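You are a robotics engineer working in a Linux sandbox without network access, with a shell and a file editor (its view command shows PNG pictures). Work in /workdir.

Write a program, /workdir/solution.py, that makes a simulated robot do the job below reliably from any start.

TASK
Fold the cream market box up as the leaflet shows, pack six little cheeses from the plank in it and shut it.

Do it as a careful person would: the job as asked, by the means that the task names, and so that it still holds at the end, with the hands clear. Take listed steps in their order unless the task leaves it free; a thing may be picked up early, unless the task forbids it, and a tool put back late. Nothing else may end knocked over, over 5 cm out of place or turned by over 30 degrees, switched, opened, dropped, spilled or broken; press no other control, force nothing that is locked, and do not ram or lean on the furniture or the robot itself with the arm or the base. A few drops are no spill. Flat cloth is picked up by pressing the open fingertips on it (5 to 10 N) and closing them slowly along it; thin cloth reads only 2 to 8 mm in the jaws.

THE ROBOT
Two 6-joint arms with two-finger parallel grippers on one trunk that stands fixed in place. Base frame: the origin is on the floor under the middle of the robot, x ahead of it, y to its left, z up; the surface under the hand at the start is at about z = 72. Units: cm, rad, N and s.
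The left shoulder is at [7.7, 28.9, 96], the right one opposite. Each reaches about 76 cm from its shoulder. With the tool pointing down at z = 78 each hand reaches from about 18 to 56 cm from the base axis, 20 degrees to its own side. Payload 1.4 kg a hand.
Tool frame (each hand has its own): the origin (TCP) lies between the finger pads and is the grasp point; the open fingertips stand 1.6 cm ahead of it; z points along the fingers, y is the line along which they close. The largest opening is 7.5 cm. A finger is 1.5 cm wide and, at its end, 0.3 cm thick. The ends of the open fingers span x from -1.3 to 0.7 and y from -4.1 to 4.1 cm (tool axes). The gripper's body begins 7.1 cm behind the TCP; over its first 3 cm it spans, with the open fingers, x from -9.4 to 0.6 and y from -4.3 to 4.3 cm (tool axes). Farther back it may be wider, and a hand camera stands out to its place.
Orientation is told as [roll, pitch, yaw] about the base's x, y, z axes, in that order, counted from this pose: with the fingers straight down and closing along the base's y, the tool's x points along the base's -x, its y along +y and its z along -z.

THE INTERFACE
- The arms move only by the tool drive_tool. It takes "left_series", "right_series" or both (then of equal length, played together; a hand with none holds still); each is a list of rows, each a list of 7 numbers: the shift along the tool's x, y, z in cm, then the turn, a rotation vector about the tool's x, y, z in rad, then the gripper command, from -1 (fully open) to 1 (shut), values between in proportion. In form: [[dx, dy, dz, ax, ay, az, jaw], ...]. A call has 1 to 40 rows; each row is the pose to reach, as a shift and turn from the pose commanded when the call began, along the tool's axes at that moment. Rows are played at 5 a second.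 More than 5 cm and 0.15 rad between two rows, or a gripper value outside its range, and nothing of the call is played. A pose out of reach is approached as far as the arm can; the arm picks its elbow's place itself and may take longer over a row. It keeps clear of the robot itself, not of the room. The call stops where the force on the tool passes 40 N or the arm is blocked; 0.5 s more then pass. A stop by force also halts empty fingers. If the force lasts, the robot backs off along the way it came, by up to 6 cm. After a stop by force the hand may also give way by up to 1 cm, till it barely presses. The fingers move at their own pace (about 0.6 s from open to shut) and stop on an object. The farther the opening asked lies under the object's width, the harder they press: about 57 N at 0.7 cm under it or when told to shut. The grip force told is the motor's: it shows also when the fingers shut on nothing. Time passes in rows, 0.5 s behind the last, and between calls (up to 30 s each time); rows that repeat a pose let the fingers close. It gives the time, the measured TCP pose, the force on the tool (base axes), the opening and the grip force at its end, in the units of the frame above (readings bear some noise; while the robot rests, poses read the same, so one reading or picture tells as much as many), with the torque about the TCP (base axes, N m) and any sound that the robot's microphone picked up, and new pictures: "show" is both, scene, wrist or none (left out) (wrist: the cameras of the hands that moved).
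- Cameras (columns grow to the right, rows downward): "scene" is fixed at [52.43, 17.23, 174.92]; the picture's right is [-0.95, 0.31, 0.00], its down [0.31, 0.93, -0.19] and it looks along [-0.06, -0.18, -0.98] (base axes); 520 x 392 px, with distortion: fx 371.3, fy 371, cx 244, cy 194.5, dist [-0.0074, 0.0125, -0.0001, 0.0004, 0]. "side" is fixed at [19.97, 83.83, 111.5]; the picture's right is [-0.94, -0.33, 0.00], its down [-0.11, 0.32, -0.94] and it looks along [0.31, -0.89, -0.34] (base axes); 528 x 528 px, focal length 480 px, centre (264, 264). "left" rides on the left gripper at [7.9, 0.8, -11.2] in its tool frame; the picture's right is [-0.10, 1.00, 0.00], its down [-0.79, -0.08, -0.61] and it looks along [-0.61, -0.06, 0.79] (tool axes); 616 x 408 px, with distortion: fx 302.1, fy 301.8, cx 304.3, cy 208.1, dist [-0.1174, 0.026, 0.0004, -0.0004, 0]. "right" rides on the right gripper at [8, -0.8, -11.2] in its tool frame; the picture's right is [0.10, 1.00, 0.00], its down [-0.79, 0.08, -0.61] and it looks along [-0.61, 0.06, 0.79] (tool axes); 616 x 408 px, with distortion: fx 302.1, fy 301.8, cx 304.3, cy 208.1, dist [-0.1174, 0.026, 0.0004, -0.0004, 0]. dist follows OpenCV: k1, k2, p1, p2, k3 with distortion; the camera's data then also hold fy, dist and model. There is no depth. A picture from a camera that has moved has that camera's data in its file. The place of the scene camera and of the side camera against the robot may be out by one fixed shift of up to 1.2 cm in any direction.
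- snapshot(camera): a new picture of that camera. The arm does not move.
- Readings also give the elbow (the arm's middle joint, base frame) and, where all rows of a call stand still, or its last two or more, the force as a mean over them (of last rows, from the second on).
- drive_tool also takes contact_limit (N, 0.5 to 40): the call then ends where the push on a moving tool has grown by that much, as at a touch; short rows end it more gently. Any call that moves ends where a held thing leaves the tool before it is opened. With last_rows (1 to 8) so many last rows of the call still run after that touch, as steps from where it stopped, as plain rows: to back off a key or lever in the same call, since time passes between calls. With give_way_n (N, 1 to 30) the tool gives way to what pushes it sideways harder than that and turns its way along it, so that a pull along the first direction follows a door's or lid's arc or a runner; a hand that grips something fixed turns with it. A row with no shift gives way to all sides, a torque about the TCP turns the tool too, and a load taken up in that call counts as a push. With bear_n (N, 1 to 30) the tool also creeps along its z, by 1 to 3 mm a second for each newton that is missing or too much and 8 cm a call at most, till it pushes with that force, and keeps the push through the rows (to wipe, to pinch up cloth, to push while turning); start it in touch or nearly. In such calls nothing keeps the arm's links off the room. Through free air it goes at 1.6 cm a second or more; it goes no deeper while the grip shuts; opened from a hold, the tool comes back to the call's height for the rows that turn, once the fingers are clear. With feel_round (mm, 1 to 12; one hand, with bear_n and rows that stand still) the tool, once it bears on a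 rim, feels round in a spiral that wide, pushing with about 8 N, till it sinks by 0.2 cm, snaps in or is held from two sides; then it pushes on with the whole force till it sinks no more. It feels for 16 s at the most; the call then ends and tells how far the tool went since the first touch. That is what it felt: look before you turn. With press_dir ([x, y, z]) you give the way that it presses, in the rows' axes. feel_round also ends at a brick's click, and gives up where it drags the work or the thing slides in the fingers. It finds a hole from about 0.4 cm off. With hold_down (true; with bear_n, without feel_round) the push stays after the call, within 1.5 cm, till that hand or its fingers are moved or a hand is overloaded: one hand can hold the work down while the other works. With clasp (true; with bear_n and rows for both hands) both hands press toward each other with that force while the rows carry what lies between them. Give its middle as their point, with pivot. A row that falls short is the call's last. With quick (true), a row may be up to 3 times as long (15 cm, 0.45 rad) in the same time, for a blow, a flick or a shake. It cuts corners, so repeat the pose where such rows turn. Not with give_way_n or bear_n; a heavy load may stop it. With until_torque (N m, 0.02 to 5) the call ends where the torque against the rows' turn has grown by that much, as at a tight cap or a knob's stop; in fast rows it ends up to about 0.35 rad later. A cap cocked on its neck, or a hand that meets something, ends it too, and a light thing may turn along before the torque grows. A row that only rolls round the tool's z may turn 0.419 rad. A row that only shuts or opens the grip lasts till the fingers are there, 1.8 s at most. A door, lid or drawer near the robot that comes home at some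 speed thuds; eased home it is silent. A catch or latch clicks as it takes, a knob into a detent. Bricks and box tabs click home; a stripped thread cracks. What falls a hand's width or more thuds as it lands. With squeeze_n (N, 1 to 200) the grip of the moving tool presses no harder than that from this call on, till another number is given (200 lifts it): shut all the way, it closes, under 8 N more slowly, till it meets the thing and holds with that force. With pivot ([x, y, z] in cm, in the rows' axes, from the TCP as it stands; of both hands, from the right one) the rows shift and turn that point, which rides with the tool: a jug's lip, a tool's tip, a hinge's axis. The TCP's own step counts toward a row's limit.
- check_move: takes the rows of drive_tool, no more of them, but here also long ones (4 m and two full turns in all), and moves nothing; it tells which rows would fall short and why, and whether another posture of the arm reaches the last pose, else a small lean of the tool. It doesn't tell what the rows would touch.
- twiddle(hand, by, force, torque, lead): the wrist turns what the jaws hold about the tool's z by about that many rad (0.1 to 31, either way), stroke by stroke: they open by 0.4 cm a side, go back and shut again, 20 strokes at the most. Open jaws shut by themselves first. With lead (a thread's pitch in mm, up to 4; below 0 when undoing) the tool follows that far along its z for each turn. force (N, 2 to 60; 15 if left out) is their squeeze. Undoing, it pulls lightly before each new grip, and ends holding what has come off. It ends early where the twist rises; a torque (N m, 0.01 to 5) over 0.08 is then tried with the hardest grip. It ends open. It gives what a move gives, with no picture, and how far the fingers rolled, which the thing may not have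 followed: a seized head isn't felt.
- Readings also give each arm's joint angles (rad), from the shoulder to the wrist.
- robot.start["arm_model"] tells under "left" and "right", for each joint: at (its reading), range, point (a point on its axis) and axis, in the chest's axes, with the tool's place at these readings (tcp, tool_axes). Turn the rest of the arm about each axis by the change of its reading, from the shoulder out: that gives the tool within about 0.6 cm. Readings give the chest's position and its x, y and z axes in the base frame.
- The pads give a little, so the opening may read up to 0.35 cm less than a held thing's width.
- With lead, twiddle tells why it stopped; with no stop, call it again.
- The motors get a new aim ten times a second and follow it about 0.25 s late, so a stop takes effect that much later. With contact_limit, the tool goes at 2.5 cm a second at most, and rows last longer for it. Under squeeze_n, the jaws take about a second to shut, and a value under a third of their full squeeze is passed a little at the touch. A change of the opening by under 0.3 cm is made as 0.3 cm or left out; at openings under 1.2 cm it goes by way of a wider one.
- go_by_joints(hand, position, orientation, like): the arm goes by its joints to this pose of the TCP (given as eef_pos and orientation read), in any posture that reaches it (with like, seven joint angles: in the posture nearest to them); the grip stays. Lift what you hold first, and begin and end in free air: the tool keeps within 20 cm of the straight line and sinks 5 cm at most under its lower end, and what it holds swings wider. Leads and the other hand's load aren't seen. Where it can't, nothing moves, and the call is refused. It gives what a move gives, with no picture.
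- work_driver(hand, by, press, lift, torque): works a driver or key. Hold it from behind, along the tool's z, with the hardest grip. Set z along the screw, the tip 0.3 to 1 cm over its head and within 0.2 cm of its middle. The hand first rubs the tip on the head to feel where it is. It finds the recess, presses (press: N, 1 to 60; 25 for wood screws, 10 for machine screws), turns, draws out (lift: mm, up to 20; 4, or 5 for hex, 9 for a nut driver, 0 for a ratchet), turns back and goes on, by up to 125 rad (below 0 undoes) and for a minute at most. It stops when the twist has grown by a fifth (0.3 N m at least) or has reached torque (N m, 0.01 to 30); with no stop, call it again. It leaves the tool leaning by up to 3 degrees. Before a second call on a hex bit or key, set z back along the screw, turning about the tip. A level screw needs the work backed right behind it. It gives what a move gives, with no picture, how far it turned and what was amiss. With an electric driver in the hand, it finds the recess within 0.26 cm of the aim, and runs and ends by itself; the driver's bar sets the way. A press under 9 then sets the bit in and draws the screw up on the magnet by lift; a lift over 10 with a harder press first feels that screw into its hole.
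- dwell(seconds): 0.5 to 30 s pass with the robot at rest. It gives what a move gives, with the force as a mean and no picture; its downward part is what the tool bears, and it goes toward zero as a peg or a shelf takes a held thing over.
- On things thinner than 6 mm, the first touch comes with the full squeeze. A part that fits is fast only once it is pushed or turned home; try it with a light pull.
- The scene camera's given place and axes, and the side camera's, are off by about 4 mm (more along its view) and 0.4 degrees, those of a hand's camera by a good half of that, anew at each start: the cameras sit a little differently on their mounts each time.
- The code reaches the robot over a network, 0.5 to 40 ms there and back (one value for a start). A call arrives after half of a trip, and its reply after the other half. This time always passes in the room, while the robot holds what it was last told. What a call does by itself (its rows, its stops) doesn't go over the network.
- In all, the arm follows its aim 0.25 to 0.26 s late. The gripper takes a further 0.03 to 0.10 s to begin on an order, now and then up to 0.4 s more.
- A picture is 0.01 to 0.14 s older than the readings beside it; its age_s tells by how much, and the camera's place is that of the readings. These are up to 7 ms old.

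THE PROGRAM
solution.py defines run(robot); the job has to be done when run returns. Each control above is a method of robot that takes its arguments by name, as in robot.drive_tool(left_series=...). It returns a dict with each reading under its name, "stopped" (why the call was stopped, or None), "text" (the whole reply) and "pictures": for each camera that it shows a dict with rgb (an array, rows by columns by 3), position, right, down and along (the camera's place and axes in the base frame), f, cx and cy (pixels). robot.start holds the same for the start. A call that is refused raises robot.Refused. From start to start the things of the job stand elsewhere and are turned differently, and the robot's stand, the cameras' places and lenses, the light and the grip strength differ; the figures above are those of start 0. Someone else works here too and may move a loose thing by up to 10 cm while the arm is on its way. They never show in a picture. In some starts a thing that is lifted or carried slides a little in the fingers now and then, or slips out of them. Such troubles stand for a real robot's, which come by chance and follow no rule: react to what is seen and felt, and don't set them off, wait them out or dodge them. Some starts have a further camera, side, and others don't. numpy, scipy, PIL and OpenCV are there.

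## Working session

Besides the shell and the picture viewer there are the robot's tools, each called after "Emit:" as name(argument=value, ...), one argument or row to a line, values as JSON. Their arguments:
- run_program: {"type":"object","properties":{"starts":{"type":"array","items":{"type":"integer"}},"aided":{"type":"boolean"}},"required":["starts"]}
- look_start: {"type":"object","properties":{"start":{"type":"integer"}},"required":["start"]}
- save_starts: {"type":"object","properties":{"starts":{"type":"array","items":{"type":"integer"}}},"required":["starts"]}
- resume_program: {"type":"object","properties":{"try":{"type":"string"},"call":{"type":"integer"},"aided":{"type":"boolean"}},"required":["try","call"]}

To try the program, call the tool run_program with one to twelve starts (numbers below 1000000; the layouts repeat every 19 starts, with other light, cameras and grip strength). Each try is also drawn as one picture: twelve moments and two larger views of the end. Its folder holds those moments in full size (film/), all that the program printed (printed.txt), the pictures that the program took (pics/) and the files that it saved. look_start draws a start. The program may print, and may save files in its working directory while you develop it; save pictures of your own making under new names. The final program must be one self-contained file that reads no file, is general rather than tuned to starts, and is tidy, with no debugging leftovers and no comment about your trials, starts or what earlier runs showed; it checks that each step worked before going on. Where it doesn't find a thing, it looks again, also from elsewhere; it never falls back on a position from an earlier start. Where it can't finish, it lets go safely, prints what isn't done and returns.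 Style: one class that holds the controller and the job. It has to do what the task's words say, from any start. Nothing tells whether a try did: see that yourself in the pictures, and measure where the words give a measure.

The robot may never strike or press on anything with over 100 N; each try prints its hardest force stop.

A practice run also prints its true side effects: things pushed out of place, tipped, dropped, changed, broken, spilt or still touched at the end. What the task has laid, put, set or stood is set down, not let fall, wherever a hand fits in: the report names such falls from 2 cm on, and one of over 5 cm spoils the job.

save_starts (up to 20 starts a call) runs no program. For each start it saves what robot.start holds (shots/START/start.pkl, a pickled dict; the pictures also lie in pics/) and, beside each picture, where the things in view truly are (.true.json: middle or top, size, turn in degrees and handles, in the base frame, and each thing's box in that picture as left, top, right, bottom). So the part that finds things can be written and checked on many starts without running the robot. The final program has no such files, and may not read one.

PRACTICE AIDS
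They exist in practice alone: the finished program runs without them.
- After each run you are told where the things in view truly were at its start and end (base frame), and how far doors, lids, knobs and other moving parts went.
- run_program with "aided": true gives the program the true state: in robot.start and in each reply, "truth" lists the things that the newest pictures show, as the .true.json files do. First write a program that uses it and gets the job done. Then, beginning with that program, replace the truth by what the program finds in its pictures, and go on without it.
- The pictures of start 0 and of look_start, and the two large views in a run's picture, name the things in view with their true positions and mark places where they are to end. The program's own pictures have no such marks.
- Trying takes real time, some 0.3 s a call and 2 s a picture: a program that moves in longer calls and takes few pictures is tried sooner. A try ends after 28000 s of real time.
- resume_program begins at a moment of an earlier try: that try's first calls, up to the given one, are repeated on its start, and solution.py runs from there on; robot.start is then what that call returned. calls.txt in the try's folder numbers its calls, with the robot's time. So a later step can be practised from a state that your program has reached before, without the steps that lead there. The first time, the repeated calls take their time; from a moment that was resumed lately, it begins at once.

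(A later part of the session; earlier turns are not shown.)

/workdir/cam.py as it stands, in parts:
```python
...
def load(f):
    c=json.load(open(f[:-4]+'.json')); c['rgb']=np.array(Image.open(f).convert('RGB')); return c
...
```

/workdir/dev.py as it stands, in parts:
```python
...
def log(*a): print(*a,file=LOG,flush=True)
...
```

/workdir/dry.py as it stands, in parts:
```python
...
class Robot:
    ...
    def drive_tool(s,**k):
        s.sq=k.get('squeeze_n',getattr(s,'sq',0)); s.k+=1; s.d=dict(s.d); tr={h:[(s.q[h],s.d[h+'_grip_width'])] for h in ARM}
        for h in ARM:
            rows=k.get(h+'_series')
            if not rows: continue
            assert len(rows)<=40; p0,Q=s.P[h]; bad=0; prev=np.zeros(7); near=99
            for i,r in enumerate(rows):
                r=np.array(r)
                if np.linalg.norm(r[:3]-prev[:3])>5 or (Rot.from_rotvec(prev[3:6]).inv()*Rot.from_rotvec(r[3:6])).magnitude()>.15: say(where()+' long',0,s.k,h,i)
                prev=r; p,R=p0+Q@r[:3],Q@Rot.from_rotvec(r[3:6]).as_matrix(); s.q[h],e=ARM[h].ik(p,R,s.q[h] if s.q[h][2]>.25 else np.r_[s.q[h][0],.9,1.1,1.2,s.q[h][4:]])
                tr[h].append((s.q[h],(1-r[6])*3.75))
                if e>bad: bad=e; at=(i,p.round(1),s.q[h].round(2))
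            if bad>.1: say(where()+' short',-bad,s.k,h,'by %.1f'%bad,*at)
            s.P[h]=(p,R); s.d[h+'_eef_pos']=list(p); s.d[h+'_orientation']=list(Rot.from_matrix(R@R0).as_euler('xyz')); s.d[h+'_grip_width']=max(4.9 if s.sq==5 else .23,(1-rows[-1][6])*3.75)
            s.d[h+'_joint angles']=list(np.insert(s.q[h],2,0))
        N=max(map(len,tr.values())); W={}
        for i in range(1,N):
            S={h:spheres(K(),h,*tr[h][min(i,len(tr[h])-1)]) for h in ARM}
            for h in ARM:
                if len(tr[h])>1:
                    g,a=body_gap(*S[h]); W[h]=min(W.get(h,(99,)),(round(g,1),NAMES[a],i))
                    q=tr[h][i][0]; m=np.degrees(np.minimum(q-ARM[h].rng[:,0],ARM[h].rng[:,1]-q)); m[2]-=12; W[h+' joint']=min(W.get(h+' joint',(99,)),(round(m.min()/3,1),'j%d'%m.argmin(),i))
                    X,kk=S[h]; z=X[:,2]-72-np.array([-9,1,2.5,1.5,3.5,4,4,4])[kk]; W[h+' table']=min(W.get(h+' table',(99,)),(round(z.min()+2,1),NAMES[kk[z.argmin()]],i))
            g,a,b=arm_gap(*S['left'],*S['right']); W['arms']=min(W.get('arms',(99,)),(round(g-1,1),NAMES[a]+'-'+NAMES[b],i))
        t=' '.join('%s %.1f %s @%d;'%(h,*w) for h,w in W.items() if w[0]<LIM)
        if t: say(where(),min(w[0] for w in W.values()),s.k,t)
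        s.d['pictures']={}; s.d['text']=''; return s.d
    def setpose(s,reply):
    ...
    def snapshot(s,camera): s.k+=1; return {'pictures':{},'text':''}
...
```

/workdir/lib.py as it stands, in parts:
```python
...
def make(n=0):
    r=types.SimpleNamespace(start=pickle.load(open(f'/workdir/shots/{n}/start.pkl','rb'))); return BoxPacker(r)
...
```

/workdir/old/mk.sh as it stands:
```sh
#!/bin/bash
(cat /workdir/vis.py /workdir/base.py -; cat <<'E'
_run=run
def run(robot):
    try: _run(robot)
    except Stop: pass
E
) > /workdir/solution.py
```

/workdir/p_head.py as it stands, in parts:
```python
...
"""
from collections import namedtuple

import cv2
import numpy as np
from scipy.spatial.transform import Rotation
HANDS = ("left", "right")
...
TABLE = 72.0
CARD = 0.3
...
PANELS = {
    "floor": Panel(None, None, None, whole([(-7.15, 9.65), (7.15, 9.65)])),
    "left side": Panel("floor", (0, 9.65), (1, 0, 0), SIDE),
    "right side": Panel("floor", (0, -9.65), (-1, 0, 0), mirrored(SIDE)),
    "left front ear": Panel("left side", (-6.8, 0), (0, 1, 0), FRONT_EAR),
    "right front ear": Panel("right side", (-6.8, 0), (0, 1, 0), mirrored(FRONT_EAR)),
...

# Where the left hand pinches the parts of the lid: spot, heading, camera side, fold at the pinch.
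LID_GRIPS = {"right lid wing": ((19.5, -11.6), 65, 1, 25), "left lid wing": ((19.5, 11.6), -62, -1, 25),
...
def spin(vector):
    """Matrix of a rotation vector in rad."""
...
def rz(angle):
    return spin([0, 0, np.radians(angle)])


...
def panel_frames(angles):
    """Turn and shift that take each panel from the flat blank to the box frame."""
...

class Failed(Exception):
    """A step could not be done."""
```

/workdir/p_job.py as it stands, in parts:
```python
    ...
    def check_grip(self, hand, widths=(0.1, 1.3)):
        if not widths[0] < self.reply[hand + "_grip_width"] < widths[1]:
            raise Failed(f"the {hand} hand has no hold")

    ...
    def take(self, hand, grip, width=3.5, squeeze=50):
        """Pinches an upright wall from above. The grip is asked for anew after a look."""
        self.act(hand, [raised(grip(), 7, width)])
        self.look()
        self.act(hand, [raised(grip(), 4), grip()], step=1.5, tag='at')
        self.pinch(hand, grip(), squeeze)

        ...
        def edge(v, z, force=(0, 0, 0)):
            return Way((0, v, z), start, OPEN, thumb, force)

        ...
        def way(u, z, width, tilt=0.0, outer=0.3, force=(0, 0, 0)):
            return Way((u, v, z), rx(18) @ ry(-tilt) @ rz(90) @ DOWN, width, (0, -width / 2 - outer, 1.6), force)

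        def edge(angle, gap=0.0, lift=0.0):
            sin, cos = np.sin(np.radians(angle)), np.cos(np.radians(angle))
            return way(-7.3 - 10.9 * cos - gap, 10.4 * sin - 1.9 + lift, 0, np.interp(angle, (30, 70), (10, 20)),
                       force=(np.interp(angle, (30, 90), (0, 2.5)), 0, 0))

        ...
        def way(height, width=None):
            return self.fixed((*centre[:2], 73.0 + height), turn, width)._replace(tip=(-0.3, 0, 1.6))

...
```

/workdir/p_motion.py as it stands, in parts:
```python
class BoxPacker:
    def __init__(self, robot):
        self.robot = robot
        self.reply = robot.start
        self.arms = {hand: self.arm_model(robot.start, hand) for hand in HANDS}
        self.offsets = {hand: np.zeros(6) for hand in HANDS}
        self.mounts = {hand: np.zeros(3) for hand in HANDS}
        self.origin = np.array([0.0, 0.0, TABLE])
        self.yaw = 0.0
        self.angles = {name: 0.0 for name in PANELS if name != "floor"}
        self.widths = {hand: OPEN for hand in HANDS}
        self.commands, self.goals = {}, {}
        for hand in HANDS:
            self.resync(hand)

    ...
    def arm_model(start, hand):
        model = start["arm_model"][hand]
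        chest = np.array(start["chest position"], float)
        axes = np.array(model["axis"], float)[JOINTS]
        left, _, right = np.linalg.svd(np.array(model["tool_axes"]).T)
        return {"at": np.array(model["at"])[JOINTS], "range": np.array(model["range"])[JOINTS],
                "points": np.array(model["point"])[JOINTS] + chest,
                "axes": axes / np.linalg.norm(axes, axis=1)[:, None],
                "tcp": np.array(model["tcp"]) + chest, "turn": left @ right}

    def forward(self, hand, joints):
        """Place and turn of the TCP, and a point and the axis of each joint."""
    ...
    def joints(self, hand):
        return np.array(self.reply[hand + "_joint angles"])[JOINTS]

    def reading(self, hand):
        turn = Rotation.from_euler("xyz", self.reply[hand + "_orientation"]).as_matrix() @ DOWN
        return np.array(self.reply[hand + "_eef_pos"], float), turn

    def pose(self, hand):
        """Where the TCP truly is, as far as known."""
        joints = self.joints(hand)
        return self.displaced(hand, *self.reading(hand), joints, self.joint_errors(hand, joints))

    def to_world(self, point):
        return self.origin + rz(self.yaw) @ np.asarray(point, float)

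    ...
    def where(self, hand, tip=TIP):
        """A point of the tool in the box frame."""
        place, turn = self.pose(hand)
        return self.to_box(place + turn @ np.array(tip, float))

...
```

View /workdir/tmp/t.png

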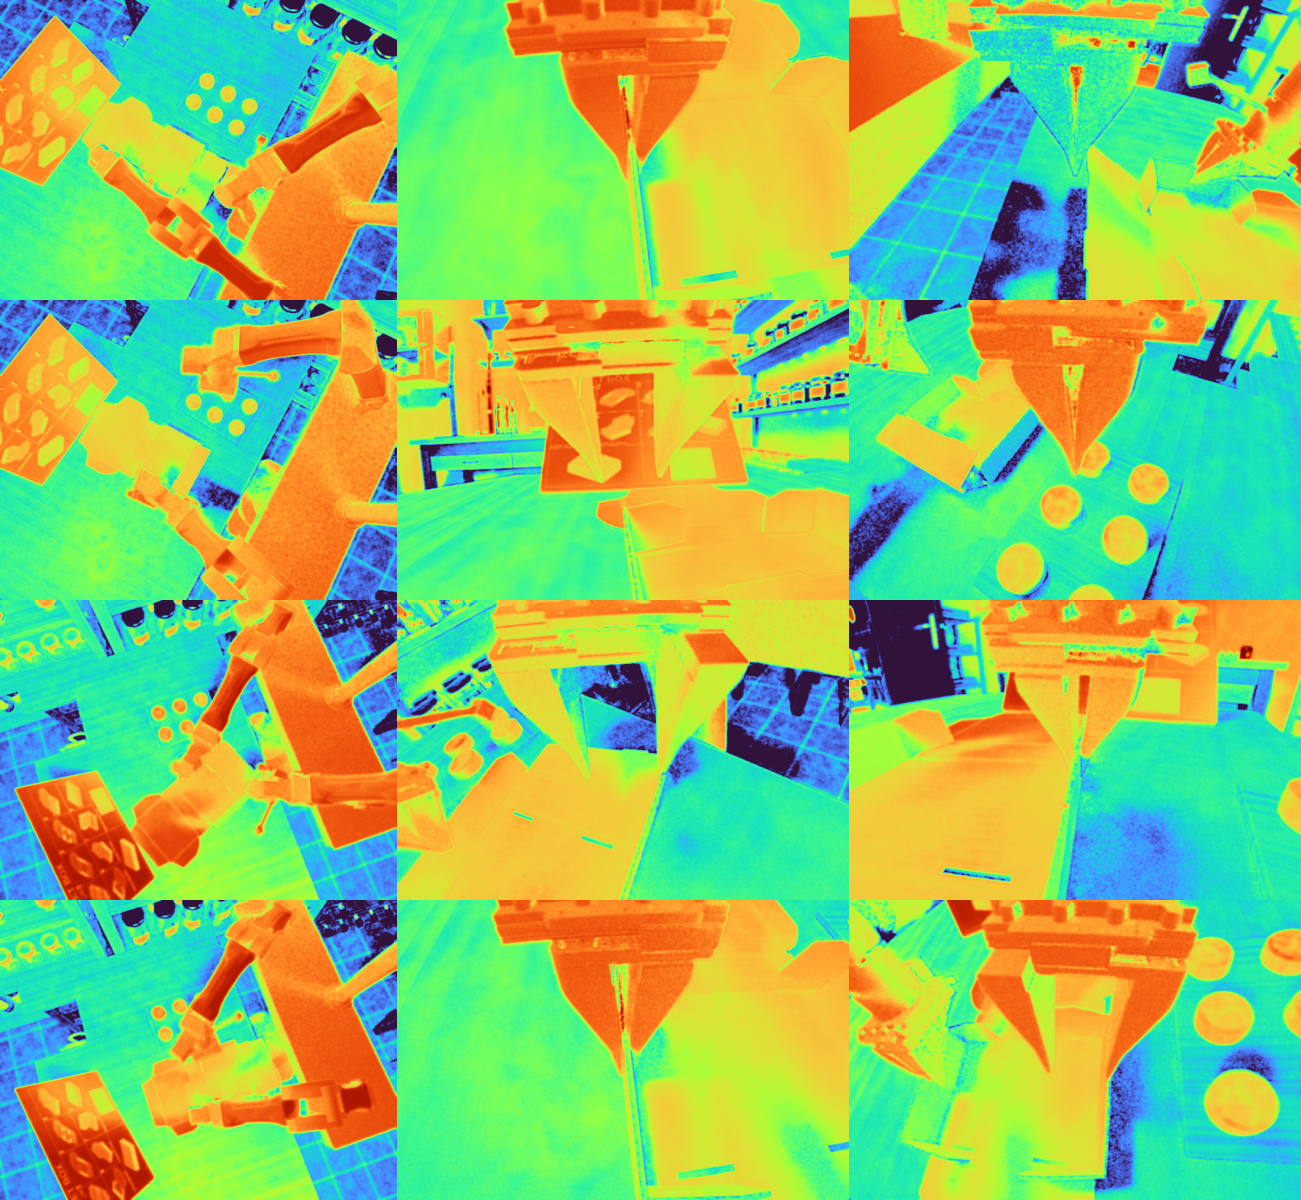

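```bash
cd /workdir; cat > p_vision.py <<'E'
    # ---------------------------------------------------------------- seeing

    def doubt(self, shift, turn):
        """Allows for the box having moved by about so much."""
        self.spread[:3, :3] += np.diag([shift, shift, np.radians(turn)]) ** 2

    def expect(self, angles, doubt):
        """Sets folds to what they should be now, give or take."""
        for name, angle in angles.items():
            index = 3 + FOLDS.index(name)
            self.angles[name] = angle
            self.spread[index], self.spread[:, index] = 0, 0
            self.spread[index, index] = np.radians(doubt) ** 2

    def correct(self, change):
        self.origin[:2] += change[:2]
        self.yaw += np.degrees(change[2])
        for name, angle in zip(FOLDS, change[3:]):
            self.angles[name] += np.degrees(angle)
        for hand in HANDS:
            self.offsets[hand] += change[OFFSETS[hand]]
        for camera in CAMERAS:
            self.mounts[camera] += change[MOUNTS[camera]]

    def view(self, name):
        picture = self.robot.snapshot(camera=name)["pictures"][name]
        return self.prepare(name, picture)

    def prepare(self, name, picture):
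        """A picture with its camera's data and with a mask of where the arms are in it."""
        left, _, right = np.linalg.svd(np.array([picture["right"], picture["down"], picture["along"]]).T)
        view = SimpleNamespace(
            name=name, given=(np.array(picture["position"], float), left @ right), jitter=np.zeros(6),
            image=cv2.GaussianBlur(np.asarray(picture["rgb"], np.float32), (0, 0), 0.6),
            focal=np.array([picture["f"], picture.get("fy", picture["f"])]),
            centre=np.array([picture["cx"], picture["cy"]]), bend=picture.get("dist", (0, 0, 0, 0, 0)))
        self.aim(view)
        view.hidden = np.zeros(view.image.shape[:2], np.uint8)
        for hand in HANDS:
            for points in self.solids(hand, hand == name):
                pixels, seen = project(view, points)
                if seen.sum() > 2:
                    cv2.fillConvexPoly(view.hidden, cv2.convexHull(pixels[seen].astype(np.int32)), 1)
        view.hidden = cv2.dilate(view.hidden, np.ones((7, 7)))
        view.hidden[:3], view.hidden[-3:], view.hidden[:, :3], view.hidden[:, -3:] = 1, 1, 1, 1
        return view

    def aim(self, view):
        """Sets the true place of a view's camera, and how its shift and turn depend on the unknowns."""
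        place, turn = view.given
        view.leverage = np.zeros((6, UNKNOWNS))
        if view.name in HANDS:
            joints, (read, facing), (tcp, tool) = self.joints(view.name), self.reading(view.name), self.pose(view.name)
            place, turn = tcp + tool @ facing.T @ (place - read), tool @ facing.T @ turn
            _, _, points, axes = self.forward(view.name, joints + self.offsets[view.name])
            view.leverage[:, OFFSETS[view.name]] = np.vstack([np.cross(axes, place - points).T, axes.T])
        mount = self.mounts[view.name]
        view.leverage[:, MOUNTS[view.name]] = np.kron(np.eye(2), turn)
        view.place = place + turn @ mount[:3] + view.jitter[:3]
        view.turn = spin(view.jitter[3:]) @ turn @ spin(mount[3:])

    def solids(self, hand, fingers_only):
        """Sets of points whose hulls cover an arm."""
        place, turn = self.pose(hand)
        half = self.reply[hand + "_grip_width"] / 2
        parts = [np.array(FINGER) * (1, side, 1) + (0, side * half, 0) for side in (1, -1)] + [CUBE * PALM[1] + PALM[0]]
        if fingers_only:
            return [place + part @ turn.T for part in parts]
        parts += [np.vstack([CUBE * size + centre for centre, size in STALK])]
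        points = self.forward(hand, self.joints(hand) + self.offsets[hand])[2]
        chain = [place + turn @ (-4.5, 0, -12), *points[[4, 3, 2, 1]]]
        return ([place + part @ turn.T for part in parts]
                + [np.vstack([a + BALL * radius, b + BALL * radius])
                   for a, b, radius in zip(chain, chain[1:], (5.0, 5.5, 5.0, 5.5))])

    def world_frames(self):
        return [(rz(self.yaw) @ turn, self.to_world(shift)) for turn, shift in panel_frames(self.angles).values()]

    def box_depth(self, eye, points):
        """How far along the rays from an eye to points the box is first met, as a share of the way."""
        depth = np.full(len(points), np.inf)
        for index, (turn, shift) in enumerate(self.world_frames()):
            start, rays = (eye - shift) @ turn, (points - eye) @ turn
            for face in (-0.45 * CARD, 0.0, 0.45 * CARD):
                share = (face - start[2]) / np.where(np.abs(rays[:, 2]) < 1e-9, 1e-9, rays[:, 2])
                hit = (panel_at(start[:2] + share[:, None] * rays[:, :2]) == index) & (share > 0)
                depth[hit] = np.minimum(depth[hit], share[hit])
        return depth

    def edges(self, view):
        """Points on the box's edges that a view should show, their directions, kinds and panels."""
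        turns, shifts = (np.array(part)[RIMS.panel] for part in zip(*self.world_frames()))
        middle, outward = np.einsum("nij,nj->ni", turns, RIMS.point) + shifts, np.einsum("nij,nj->ni", turns, RIMS.outward)
        sight = middle - view.place
        reach = np.linalg.norm(sight, axis=1)
        normal = turns[:, :, 2] * -np.sign((turns[:, :, 2] * sight).sum(1))[:, None]
        facing, band = -(normal * sight).sum(1) / reach, -(outward * sight).sum(1) / reach
        wide = RIMS.free & (CARD * np.abs(band) * view.focal[0] / reach > 3) & (band > 0)
        near, far = middle + normal * CARD / 2, middle - normal * CARD / 2
        pick = np.r_[np.arange(len(middle)), np.flatnonzero(wide)]
        points = np.vstack([np.where(band[:, None] > 0, far, near), near[wide]])
        inner = np.arange(len(pick)) >= len(middle)
        across = np.cross(np.cross(outward, normal), sight)
        across *= np.sign((across * (outward - normal * np.sign(band)[:, None] * 0.2)).sum(1))[:, None]
        across = (across / np.linalg.norm(across, axis=1)[:, None])[pick]
        pixels, seen = project(view, points)
        seen &= ~at_pixels(view.hidden, pixels).astype(bool) & (np.abs(facing) + np.abs(band) > 0.35)[pick]
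        pick, points, across, inner = pick[seen], points[seen], across[seen], inner[seen]
        own, beyond = (self.box_depth(view.place, points + gap * across) for gap in (-0.08, 0.1))
        clear = (own > 1 - 0.6 / reach[pick]) & (inner | (beyond > 1 + 0.7 / reach[pick]))
        bright = np.isinf(beyond) & (normal[pick, 2] > 0.6) | inner & (normal[pick, 2] > 0.8)
        return points[clear], across[clear], bright[clear], RIMS.panel[pick][clear]

    def measure(self, view, spread, column):
        """For each edge point: how it moves in the picture with the unknowns, and sharp edges near it."""
        points, across, bright, panels = self.edges(view)
        pixels = project(view, points)[0]
        slopes = np.stack([project(view, points + step)[0] - pixels for step in np.eye(3) * 0.01], 2) / 0.01
        along = np.einsum("nij,nj->ni", slopes, np.cross(across, points - view.place))
        normals = along[:, ::-1] * (1, -1) / np.linalg.norm(along, axis=1)[:, None]
        pull = np.einsum("ni,nij->nj", normals, slopes)
        sign = np.sign((pull * across).sum(1))[:, None]
        normals, pull = normals * sign, pull * sign
        motion = np.zeros((len(points), len(spread)))
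        motion[:, column:column + 6] = -np.hstack([pull, np.cross(points - view.place, pull)])
        motion[:, :UNKNOWNS] = motion[:, column:column + 6] @ view.leverage
        motion[:, :2], motion[:, 2] = pull[:, :2], np.cross(points - self.origin, pull)[:, 2]
        for index, (turn, shift) in enumerate(self.world_frames()[1:]):
            panel = PANELS[FOLDS[index]]
            arms = points - shift - turn @ (*panel.pivot, 0)
            motion[:, 3 + index] = np.cross(arms, pull) @ turn @ panel.axis * CARRIES[index + 1, panels]
        doubt = np.sqrt((motion @ spread * motion).sum(1))
        return SimpleNamespace(motion=motion, doubt=doubt, panels=panels, pixels=pixels, normals=normals,
                               **find_edges(view, pixels, normals, bright, np.clip(3 * doubt + 3, 4, 60)))

    def fit(self, views, tries=12):
        """Fits the box, the arms' errors and the cameras to the views. Gives the share of edges found."""
        size = UNKNOWNS + 6 * len(views)
        prior = np.zeros((size, size))
        prior[:UNKNOWNS, :UNKNOWNS] = self.spread
        prior[UNKNOWNS:, UNKNOWNS:] = np.diag(np.concatenate([JITTER[view.name in HANDS] for view in views]) ** 2)
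        firmness, total, spread = np.linalg.inv(prior), np.zeros(size), prior
        for stage in range(3):
            found = [self.measure(view, spread, UNKNOWNS + 6 * index) for index, view in enumerate(views)]
            marks = SimpleNamespace(**{key: np.concatenate([getattr(part, key) for part in found]) for key in vars(found[0])})
            starts = self.random.multivariate_normal(np.zeros(size), spread, 1 + tries // 4 ** stage)
            starts[0] = 0
            _, change, tight, hits = max((settle(marks, firmness, total, start, 0.6 if index else 1.0)
                                          for index, start in enumerate(starts)), key=lambda result: result[0])
            total, spread = total + change, tight + (0.15, 0.0, 0.0)[stage] * prior
            self.correct(change)
            for index, view in enumerate(views):
                view.jitter = total[UNKNOWNS + 6 * index:][:6]
                self.aim(view)
        self.spread = tight[:UNKNOWNS, :UNKNOWNS]
        self.support = {name: (hits[marks.panels == index].sum(), (marks.panels == index).sum())
                        for index, name in enumerate(PANELS)}
        self.debug = (found, change, hits)
        return hits.sum() / max(len(hits), 30)

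    def search(self, view, reach, turns):
        """Finds the box in the overhead view, wherever it lies within reach."""
        origin, yaw, steps = self.origin, self.yaw, np.arange(-reach, reach, 0.7)
        shifts = np.stack(np.meshgrid(steps, steps, [0.0]), -1).reshape(-1, 3)
        hidden, view.hidden, best = view.hidden, np.zeros_like(view.hidden), []
        points, across, bright, _ = self.edges(view)
        view.hidden, field = hidden, slope_field(view, 1.8)
        keep = np.flatnonzero(bright)[::max(1, bright.sum() // 130)]
        for turn in turns:
            scores = match(view, field, origin + (points[keep] - origin) @ rz(turn).T, across[keep] @ rz(turn).T, shifts)
            best.append((scores.max(), turn, *shifts[scores.argmax()]))
        score, turn, *shift = max(best)
        self.origin, self.yaw = origin + shift, yaw + turn
        self.spread[:3], self.spread[:, :3] = 0, 0
        self.doubt(0.9, 2.5)
        return score

    def sight_fingertips(self, view):
        """Corrects a hand camera's mount by where it shows the open fingertips."""
        place, turn = self.pose(view.name)
        half = self.reply[view.name + "_grip_width"] / 2 + 0.17
        view.jitter = np.zeros(6)
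        for side in (1, -1):
            self.aim(view)
            point = place + turn @ (0.6, side * half, 1.68)
            pixel = project(view, point[None])[0][0]
            slopes = (project(view, point + np.eye(3) * 0.01)[0] - pixel) / 0.01
            motion = np.zeros((2, UNKNOWNS))
            motion[:, MOUNTS[view.name]] = -np.hstack([slopes.T @ view.turn, np.cross(point - view.place, slopes.T) @ view.turn])
            miss = dark_apex(view.image, pixel) - pixel
            weight = np.linalg.inv(motion @ self.spread @ motion.T + np.eye(2) * 1.3 ** 2)
            self.debug_tips.append((view.name, miss, miss @ weight @ miss))
            if miss @ weight @ miss < 11:
                gain = self.spread @ motion.T @ weight
                self.correct(gain @ miss)
                self.spread -= gain @ motion @ self.spread

E
python3 - <<'E'
s=open('/workdir/p_head.py').read()
s=s.replace("from collections import namedtuple\n","from collections import namedtuple\nfrom itertools import product\nfrom types import SimpleNamespace\n")
s=s.replace('''# Where the left hand pinches''','''FOLDS = list(PANELS)[1:]

# The unknowns: the box's place and turn, its folds, the arms' joint offsets and the cameras' mounts.
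CAMERAS = (*HANDS, "scene")
OFFSETS = {"left": slice(17, 23), "right": slice(23, 29)}
MOUNTS = {"left": slice(29, 35), "right": slice(35, 41), "scene": slice(41, 47)}
FIRST_DOUBT = np.r_[20, 20, 1, [0.01] * 14, [0.008, 0.02, 0.03, 0.04, 0.04, 0.04] * 2,
                    [0.18, 0.18, 0.25, 0.005, 0.005, 0.005] * 2, 0.7, 0.7, 0.9, 0.007, 0.007, 0.007]
UNKNOWNS = len(FIRST_DOUBT)
JITTER = {True: np.repeat([0.08, 0.003], 3), False: np.repeat([0.03, 0.0003], 3)}

# Rough shapes of the hand in tool axes, to tell what it hides.
CUBE = np.array(list(product((-1.0, 1.0), repeat=3)))
BALL = np.array([point / np.linalg.norm(point) for point in np.array(list(product((-1, 0, 1), repeat=3))) if point.any()])
FINGER = [(x, y, z) for z, low, thick in ((1.7, -1.3, 0.4), (-5.0, -6.8, 2.9), (-7.0, -8.0, 2.9))
          for x in (low, 0.8) for y in (-0.1, thick)]
PALM = ((-4.3, 0, -8.4), (5.2, 5.0, 1.6))
STALK = (((8.5, 0, -11.7), (1.6, 2.0, 1.6)), ((0, 0, -14), (1, 1, 1)))

# Where the left hand pinches''')
s=s.replace('''class Failed(''','''def panel_map():
    """The flat blank as a picture of panel numbers, 20 cells to the cm."""
    cells = np.full((640, 1000), -1, np.int16)
    for index, panel in reversed(list(enumerate(PANELS.values()))):
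        cv2.fillPoly(cells, [np.round((np.array(panel.outline) + (19, 16)) * 20).astype(np.int32)], index)
    return cells


def at_pixels(image, pixels):
    cells = np.clip(np.round(pixels), 0, np.array(image.shape[1::-1]) - 1).astype(int)
    return image[cells[..., 1], cells[..., 0]]


def panel_at(spots, cells=panel_map()):
    return at_pixels(cells, (spots + (19, 16)) * 20)


def rim_points():
    """Points along the panels' rims: place, outward direction, whether the rim is cut, and the panel."""
    rows = []
    for index, panel in enumerate(PANELS.values()):
        corners = np.array(panel.outline, float)
        for start, end in zip(corners, np.roll(corners, -1, 0)):
            length = np.linalg.norm(end - start)
            outward = (end - start)[::-1] * (1, -1) / length
            outward *= -1 if panel_at((start + end) / 2 + 0.15 * outward) == index else 1
            count = int(length / 0.5) if length > 0.65 else 0
            for spot in start + np.outer((np.arange(count) + 0.5) / max(count, 1), end - start):
                if panel_at(spot + 0.12 * outward) >= 0 or panel_at(spot + 0.45 * outward) < 0:
                    rows.append((*spot, 0, *outward, 0, panel_at(spot + 0.12 * outward) < 0, index))
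    rows = np.array(rows)
    return SimpleNamespace(point=rows[:, :3], outward=rows[:, 3:6], free=rows[:, 6] > 0, panel=rows[:, 7].astype(int))


def carries(name, other):
    """Whether a panel's fold moves the other panel."""
    return other is not None and (name == other or carries(name, PANELS[other].parent))


RIMS = rim_points()
CARRIES = np.array([[carries(name, other) for other in PANELS] for name in PANELS])


def project(view, points):
    """Pixels of points, and whether they lie before the camera."""
    local = (points - view.place) @ view.turn
    flat = local[..., :2] / np.maximum(local[..., 2:], 0.5)
    square = np.minimum((flat ** 2).sum(-1, keepdims=True), 2.5)
    first, second, *skew = view.bend[:4]
    skew = np.array(skew[::-1])
    bent = flat * (1 + first * square + second * square ** 2 + 2 * (flat @ skew)[..., None]) + skew * square
    return bent * view.focal + view.centre, local[..., 2] > 1.0


def find_edges(view, pixels, normals, bright, reach, count=5):
    """The sharpest steps in the picture along lines through pixels: their distances and strengths."""
    steps = np.arange(-np.ceil(reach.max(initial=0)) - 4, np.ceil(reach.max(initial=0)) + 4.1, 0.5)
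    if not len(pixels):
        return {"places": np.zeros((0, count)), "strengths": np.zeros((0, count))}
    lines = (pixels[:, None] + normals[:, None] * steps[:, None]).astype(np.float32)
    sideways = (normals[:, None, ::-1] * (1, -1)).astype(np.float32)
    colours = sum(cv2.remap(view.image, lines + shift * sideways, None, cv2.INTER_LINEAR, borderMode=cv2.BORDER_REPLICATE)
                  for shift in (-1.5, 0, 1.5)) / 3
    fall = (colours[:, :-4] - colours[:, 4:]) / (cv2.blur(colours, (17, 1))[:, 2:-2] + 20)
    paler = fall[..., 2] - fall[..., 0]
    sharp = np.where(bright[:, None], np.maximum(fall[..., 2], 0), np.hypot(fall[..., 1], 1.5 * paler))
    before, peak, after = sharp[:, :-2], sharp[:, 1:-1], sharp[:, 2:]
    places = steps[3:-3] + 0.25 * (before - after) / np.minimum(before + after - 2 * peak, -1e-6)
    valid = (peak > before) & (peak >= after) & (np.abs(steps[3:-3]) <= reach[:, None])
    strengths = np.where(valid & (at_pixels(view.hidden, lines[:, 3:-3]) == 0), np.tanh(np.maximum(peak - 0.04, 0) / 0.12), 0)
    best = np.argsort(-strengths * (1 - 0.5 * np.abs(steps[3:-3]) / reach[:, None]), axis=1)[:, :count]
    return {"places": np.take_along_axis(places, best, 1), "strengths": np.take_along_axis(strengths, best, 1)}


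def settle(marks, firmness, moved, change, blur):
    """Draws the model onto the edges found, ever more narrowly.

    Gives the score, the change of the unknowns, their spread and which points lie on an edge.
    """
    for share in blur * np.array([1, 0.7, 0.5, 0.35, 0.25, 0.17, 0.1, 0.06, 0.03, 0, 0, 0]):
        width = 0.9 ** 2 + (share * marks.doubt) ** 2
        gaps = marks.places - (marks.motion @ change)[:, None]
        belief = marks.strengths * np.exp(-0.5 * gaps ** 2 / width[:, None])
        weights = SAMPLE_WORTH * belief / ((belief.sum(1) + 0.25) * width)[:, None]
        stiffness = firmness + marks.motion.T * weights.sum(1) @ marks.motion
        change = np.linalg.solve(stiffness, marks.motion.T @ (weights * marks.places).sum(1) - firmness @ moved)
    score = SAMPLE_WORTH * np.log1p(belief.sum(1) / 0.25).sum() - 0.5 * (moved + change) @ firmness @ (moved + change)
    return score, change, np.linalg.inv(stiffness), belief.max(1, initial=0) > 0.12


def slope_field(view, blur):
    """Toward where the picture gets paler, at most of length 1, and nothing behind the arms."""
    pale = cv2.GaussianBlur(np.log(view.image[..., 2] + 20) - 0.5 * np.log(view.image[..., 0] + 20), (0, 0), blur)
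    field = np.stack(np.gradient(pale)[::-1], -1) * blur
    return field / (np.linalg.norm(field, axis=2, keepdims=True) + 0.06) * (view.hidden == 0)[..., None]


def match(view, field, points, outward, shifts):
    """How well a pale thing with this outline fits the picture at each shift."""
    inward = project(view, points - 0.05 * outward)[0] - project(view, points)[0]
    inward /= np.linalg.norm(inward, axis=1)[:, None]
    return (at_pixels(field, project(view, points + shifts[:, None])[0]) * inward).sum(2).mean(1)


def dark_apex(image, pixel):
    """The top of the dark wedge that a finger makes near a pixel."""
    left, top = np.round(pixel).astype(int) - 25
    patch = cv2.resize(image[top:top + 56, left:left + 51, 0], None, fx=4, fy=4, interpolation=cv2.INTER_CUBIC)
    limit = np.percentile(patch[-40:], 15) + 30
    for _ in range(2):
        labels = cv2.connectedComponents((patch < limit).astype(np.uint8))[1]
        rows, columns = np.nonzero(labels == 1 + np.bincount(labels[-30:].ravel(), minlength=2)[1:].argmax())
        if len(rows) < 500 or not 20 <= rows.min() < 170:
            return np.array([1e3, 1e3])
        row, column = rows.min(), columns[rows < rows.min() + 8].mean()
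        strip = patch[:, max(int(column) - 3, 0):int(column) + 4]
        limit = (np.median(strip[row + 16:row + 28]) + np.median(strip[row - 20:row - 10])) / 2
    return np.array([left + (column + 0.5) / 4 - 0.5, top + row / 4 - 0.5])


class Failed(''')
s=s.replace("UNKNOWNS = len(FIRST_DOUBT)\n","UNKNOWNS = len(FIRST_DOUBT)\nSAMPLE_WORTH = 0.25\n")
s=s.replace("        self.mounts = {hand: np.zeros(3) for hand in HANDS}\n","")
open('/workdir/p_head.py','w').write(s)
s=open('/workdir/p_motion.py').read()
s=s.replace("        self.mounts = {hand: np.zeros(3) for hand in HANDS}\n","        self.mounts = {camera: np.zeros(6) for camera in CAMERAS}\n        self.spread = np.diag(FIRST_DOUBT ** 2)\n        self.random = np.random.default_rng(0)\n        self.debug_tips = []\n")
s=s.replace("self.origin = np.array([0.0, 0.0, TABLE])","self.origin = np.array([43.0, 15.0, TABLE])")
s=s.replace("{name: 0.0 for name in PANELS if name != \"floor\"}","dict.fromkeys(FOLDS, 0.0)")
open('/workdir/p_motion.py','w').write(s)
E
grep -n "class BoxPacker" p_*.py
cat > replay.py <<'E'
"""replay.py RUNDIR [n ...]: runs the estimator over the recorded looks of an aided run; draws the listed ones"""
import sys,time,glob
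exec(open('/workdir/lib.py').read())
KNOWN={0:dict(left=[0.07,-0.64,1.02,-0.59,-0.67,-1.93],right=[-0.16,2.25,-3.37,4.19,2.87,-2.42]),5:dict(left=[0.52,-0.25,0.41,0.07,1.08,0.11],right=[0.07,0.76,-0.67,1.7,2.53,2.69])}
def f1(v): return '('+' '.join('%.1f'%x for x in v)+')'
def f2(v): return '('+' '.join('%.2f'%x for x in v)+')'
def short(k): return ''.join(x[0] for x in k.split()).upper()
def draw(c,views,H=330):
    found,change,hits=c.debug; row=[]; k=0
    for v,m in zip(views,found):
        z=2 if v.name in HANDS else 3
        im=cv2.resize(np.clip(v.image,0,255).astype(np.uint8),None,fx=z,fy=z,interpolation=cv2.INTER_CUBIC)
        cs,_=cv2.findContours(cv2.resize(v.hidden,None,fx=z,fy=z,interpolation=0),cv2.RETR_LIST,1); cv2.drawContours(im,cs,-1,(0,160,255),1)
        P=m.pixels+m.normals*(m.motion@change)[:,None]
        for p,h in zip(P,hits[k:]): cv2.circle(im,tuple(np.round((p+.5)*z-.5).astype(int)),3,(0,200,0) if h else (255,0,0),-1)
        k+=len(P)
        if v.name in HANDS: im=im[::-1,::-1]
        else:
            p=(project(v,c.to_world((5,0,0))[None])[0][0]*z).astype(int); im=np.pad(im,((400,400),(400,400),(0,0)))[p[1]+70:p[1]+730,p[0]+70:p[0]+730]
        row.append(cv2.resize(im,(im.shape[1]*H//im.shape[0],H),interpolation=cv2.INTER_AREA))
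    return np.hstack(row)
def save(out):
    W=max(o.shape[1] for o in out); cv2.imwrite('/workdir/tmp/t.png',np.vstack([np.pad(o,((0,0),(0,W-o.shape[1]),(0,0))) for o in out])[...,::-1])
if __name__=='__main__':
    d=glob.glob('/workdir/runs/'+sys.argv[1]+'*')[0]; n=int(d.split('start')[1]); show=list(map(int,sys.argv[2:]))
    c=make(n%19); K=make(n%19); out=[]; last=None
    for h in HANDS: K.offsets[h]=np.radians(KNOWN[n][h])
    for s in pickle.load(open(d+'/shots.pkl','rb')):
        c.reply=K.reply=s['reply']; t0=time.time()
        truth=np.array([*s['box']['centre'][:2],s['box']['yaw']+90]); K.origin[:2]=truth[:2]; K.yaw=truth[2]
        if last is not None:
            c.origin[:2]+=s['origin'][:2]-last[:2]; c.yaw+=s['yaw']-last[2]
        last=truth
        for e in s['events']: getattr(c,e[0])(*e[1:])
        if s['n']>24: c.doubt(.3,1); c.spread[3:17,3:17]+=np.eye(14)*np.radians(1.5)**2
        views=[c.prepare(k,p) for k,p in s['pictures'].items()]
        if s['n']<3: print('search',c.search(views[0],16,np.arange(-45,46,3)))
        elif s['n']<24: c.sight_fingertips(views[0]); c.aim(views[0])
        q=c.fit(views)
        print(s['n'],'%.2f/%d %.1fs'%(q,len(c.debug[2]),time.time()-t0),'box',f2(np.r_[c.origin[:2],c.yaw]-truth),*[h[0]+f2(c.where(h)-K.where(h)) for h in HANDS if K.where(h)[2]<14 or list(s['pictures'])==[h]],
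              *['%s=%.0f%+.0f'%(short(k),v,c.angles[k]-v) for k,v in s['seen'].items() if abs(c.angles[k]-v)>2.5])
        if s['n'] in show: out.append(draw(c,views))
    print({h:np.degrees(c.offsets[h]) for h in HANDS},c.mounts); print([(h[0],f1(m),round(x)) for h,m,x in c.debug_tips])
    if out: save(out)
E
python3 replay.py 063_start5 28 70 125 143
```

```text
p_motion.py:1:class BoxPacker:
search 0.6186791975797615
2 1.00/303 1.1s box (-0.58 0.55 -0.14)
4 1.00/207 0.1s box (-0.08 0.18 -0.12) l(0.15 0.08 -0.00)
6 0.99/233 0.1s box (0.14 0.11 -0.01) l(0.23 -0.08 0.12)
8 1.00/133 0.0s box (0.00 0.11 0.10) l(0.20 0.10 0.19)
10 0.98/157 0.0s box (-0.06 0.14 0.04) l(0.25 0.04 0.12)
12 1.00/235 0.1s box (0.03 0.01 0.01) l(0.33 -0.02 0.41)
15 1.00/160 0.1s box (-0.00 -0.05 -0.06) r(0.11 0.07 -0.28)
17 1.00/205 0.1s box (-0.04 -0.11 -0.17) r(0.15 -0.08 -0.14)
19 1.00/202 0.1s box (-0.12 -0.31 -0.44) r(0.21 0.24 -0.02)
21 1.00/103 0.0s box (-0.13 -0.32 -0.50) r(0.04 0.23 0.13)
23 1.00/198 0.1s box (-0.10 -0.29 -0.43) r(-0.04 0.01 0.00)
28 0.99/523 0.1s box (-0.12 -0.23 -0.47) l(0.38 0.12 0.14) r(0.19 0.12 0.06)
46 0.97/456 0.1s box (-0.12 -0.14 -0.50) l(0.48 -0.01 0.23) r(-0.01 -0.09 0.30)
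59 0.99/399 0.1s box (-0.15 -0.33 0.17) l(0.56 0.05 0.24) r(0.13 0.20 0.19)
70 0.99/379 0.1s box (-0.15 -0.28 0.05) l(0.53 -0.27 0.30) r(0.21 0.18 0.24)
81 0.96/390 0.1s box (-0.10 -0.10 -0.36) l(0.42 -0.05 0.20) r(0.07 0.00 0.20) LBE=83+3
90 0.98/332 0.1s box (-0.20 -0.12 -1.05) l(0.37 0.01 0.16) r(0.34 -0.15 0.09) LBE=83+3
101 0.97/321 0.1s box (-0.13 -0.21 -0.92) l(0.35 0.07 0.14) r(0.38 0.44 0.14)
112 0.99/328 0.1s box (-0.07 -0.24 -0.10) l(0.45 0.01 0.14) r(0.13 0.25 0.07)
125 0.92/343 0.1s box (-0.12 -0.14 -0.53) l(0.31 -0.10 0.16) r(0.13 -0.16 0.03)
143 0.74/629 0.2s box (-0.17 -0.40 -0.86) l(0.43 0.02 0.32) LFE=85+5 IW=63+36 FW=51+38 WT=53+27
153 0.61/448 0.1s box (-0.28 -0.30 -0.78) l(0.59 -0.09 0.25) r(0.34 0.06 0.13) RFE=84+6 IW=62+37 LFE=86+4 WT=52+28 FW=51+39
161 0.21/518 0.1s box (-1.05 5.95 12.04) r(3.47 -3.06 0.24) FW=15+76 IW=53+46 WT=42+38 RFE=82+8 LFE=83+7
{'left': array([ 0.74, -0.15, -0.42,  0.25,  0.64, -0.2 ]), 'right': array([-0.13, -0.11,  0.73,  0.55,  2.35,  2.82])} {'left': array([ 0.13,  0.16,  0.42,  0.  ,  0.01, -0.  ]), 'right': array([-0.06,  0.03,  0.65,  0.01,  0.  ,  0.  ]), 'scene': array([-0.03, -0.52,  1.33,  0.  ,  0.  ,  0.01])}
[('l', '(-1.0 -6.9)', 3), ('l', '(-4.2 0.3)', 2), ('l', '(0.5 2.0)', 2), ('l', '(-1.1 2.0)', 2), ('l', '(-0.9 3.0)', 4), ('l', '(-1.3 2.8)', 4), ('l', '(-3.4 -3.5)', 11), ('l', '(-3.7 -2.8)', 10), ('l', '(616.0 842.0)', 523827), ('l', '(-14.6 -10.2)', 159), ('r', '(5.7 -0.5)', 2), ('r', '(-7.3 -0.7)', 6), ('r', '(1.2 -0.1)', 0), ('r', '(-1.3 -0.3)', 1), ('r', '(1.2 0.6)', 1), ('r', '(-0.0 0.3)', 0), ('r', '(-1.3 1.7)', 2), ('r', '(-1.6 1.6)', 2), ('r', '(-0.7 0.2)', 0), ('r', '(776.6 840.5)', 651962)]
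```

```bash
cd /workdir && ls && wc -l p_*.py dev.py mk.sh dry.py replay.py lib.py && cat mk.sh
```

```text
cam.py
clear.py
crop.py
dev.py
dry.py
kin.py
lg
lib.py
mk.sh
old
p_head.py
p_job.py
p_motion.py
p_vision.py
pics
replay.py
runs
shots
solution.py
start0
tile.py
tmp
vis.py
  279 p_head.py
  390 p_job.py
  186 p_motion.py
  197 p_vision.py
   81 dev.py
   11 mk.sh
   59 dry.py
   44 replay.py
   20 lib.py
 1267 total
#!/bin/bash
# usage: ./mk.sh 'Dev args' <<< body using c
cd /workdir
(cat p_head.py p_motion.py; cat p_vision.py 2>/dev/null; cat p_job.py dev.py; echo "def body(c):"; sed 's/^/    /'; cat <<E
def run(robot):
    c=Dev(robot,$1)
    try: body(c)
    except Halt: log('HALT')
    finally: c.finish()
E
) > solution.py
```

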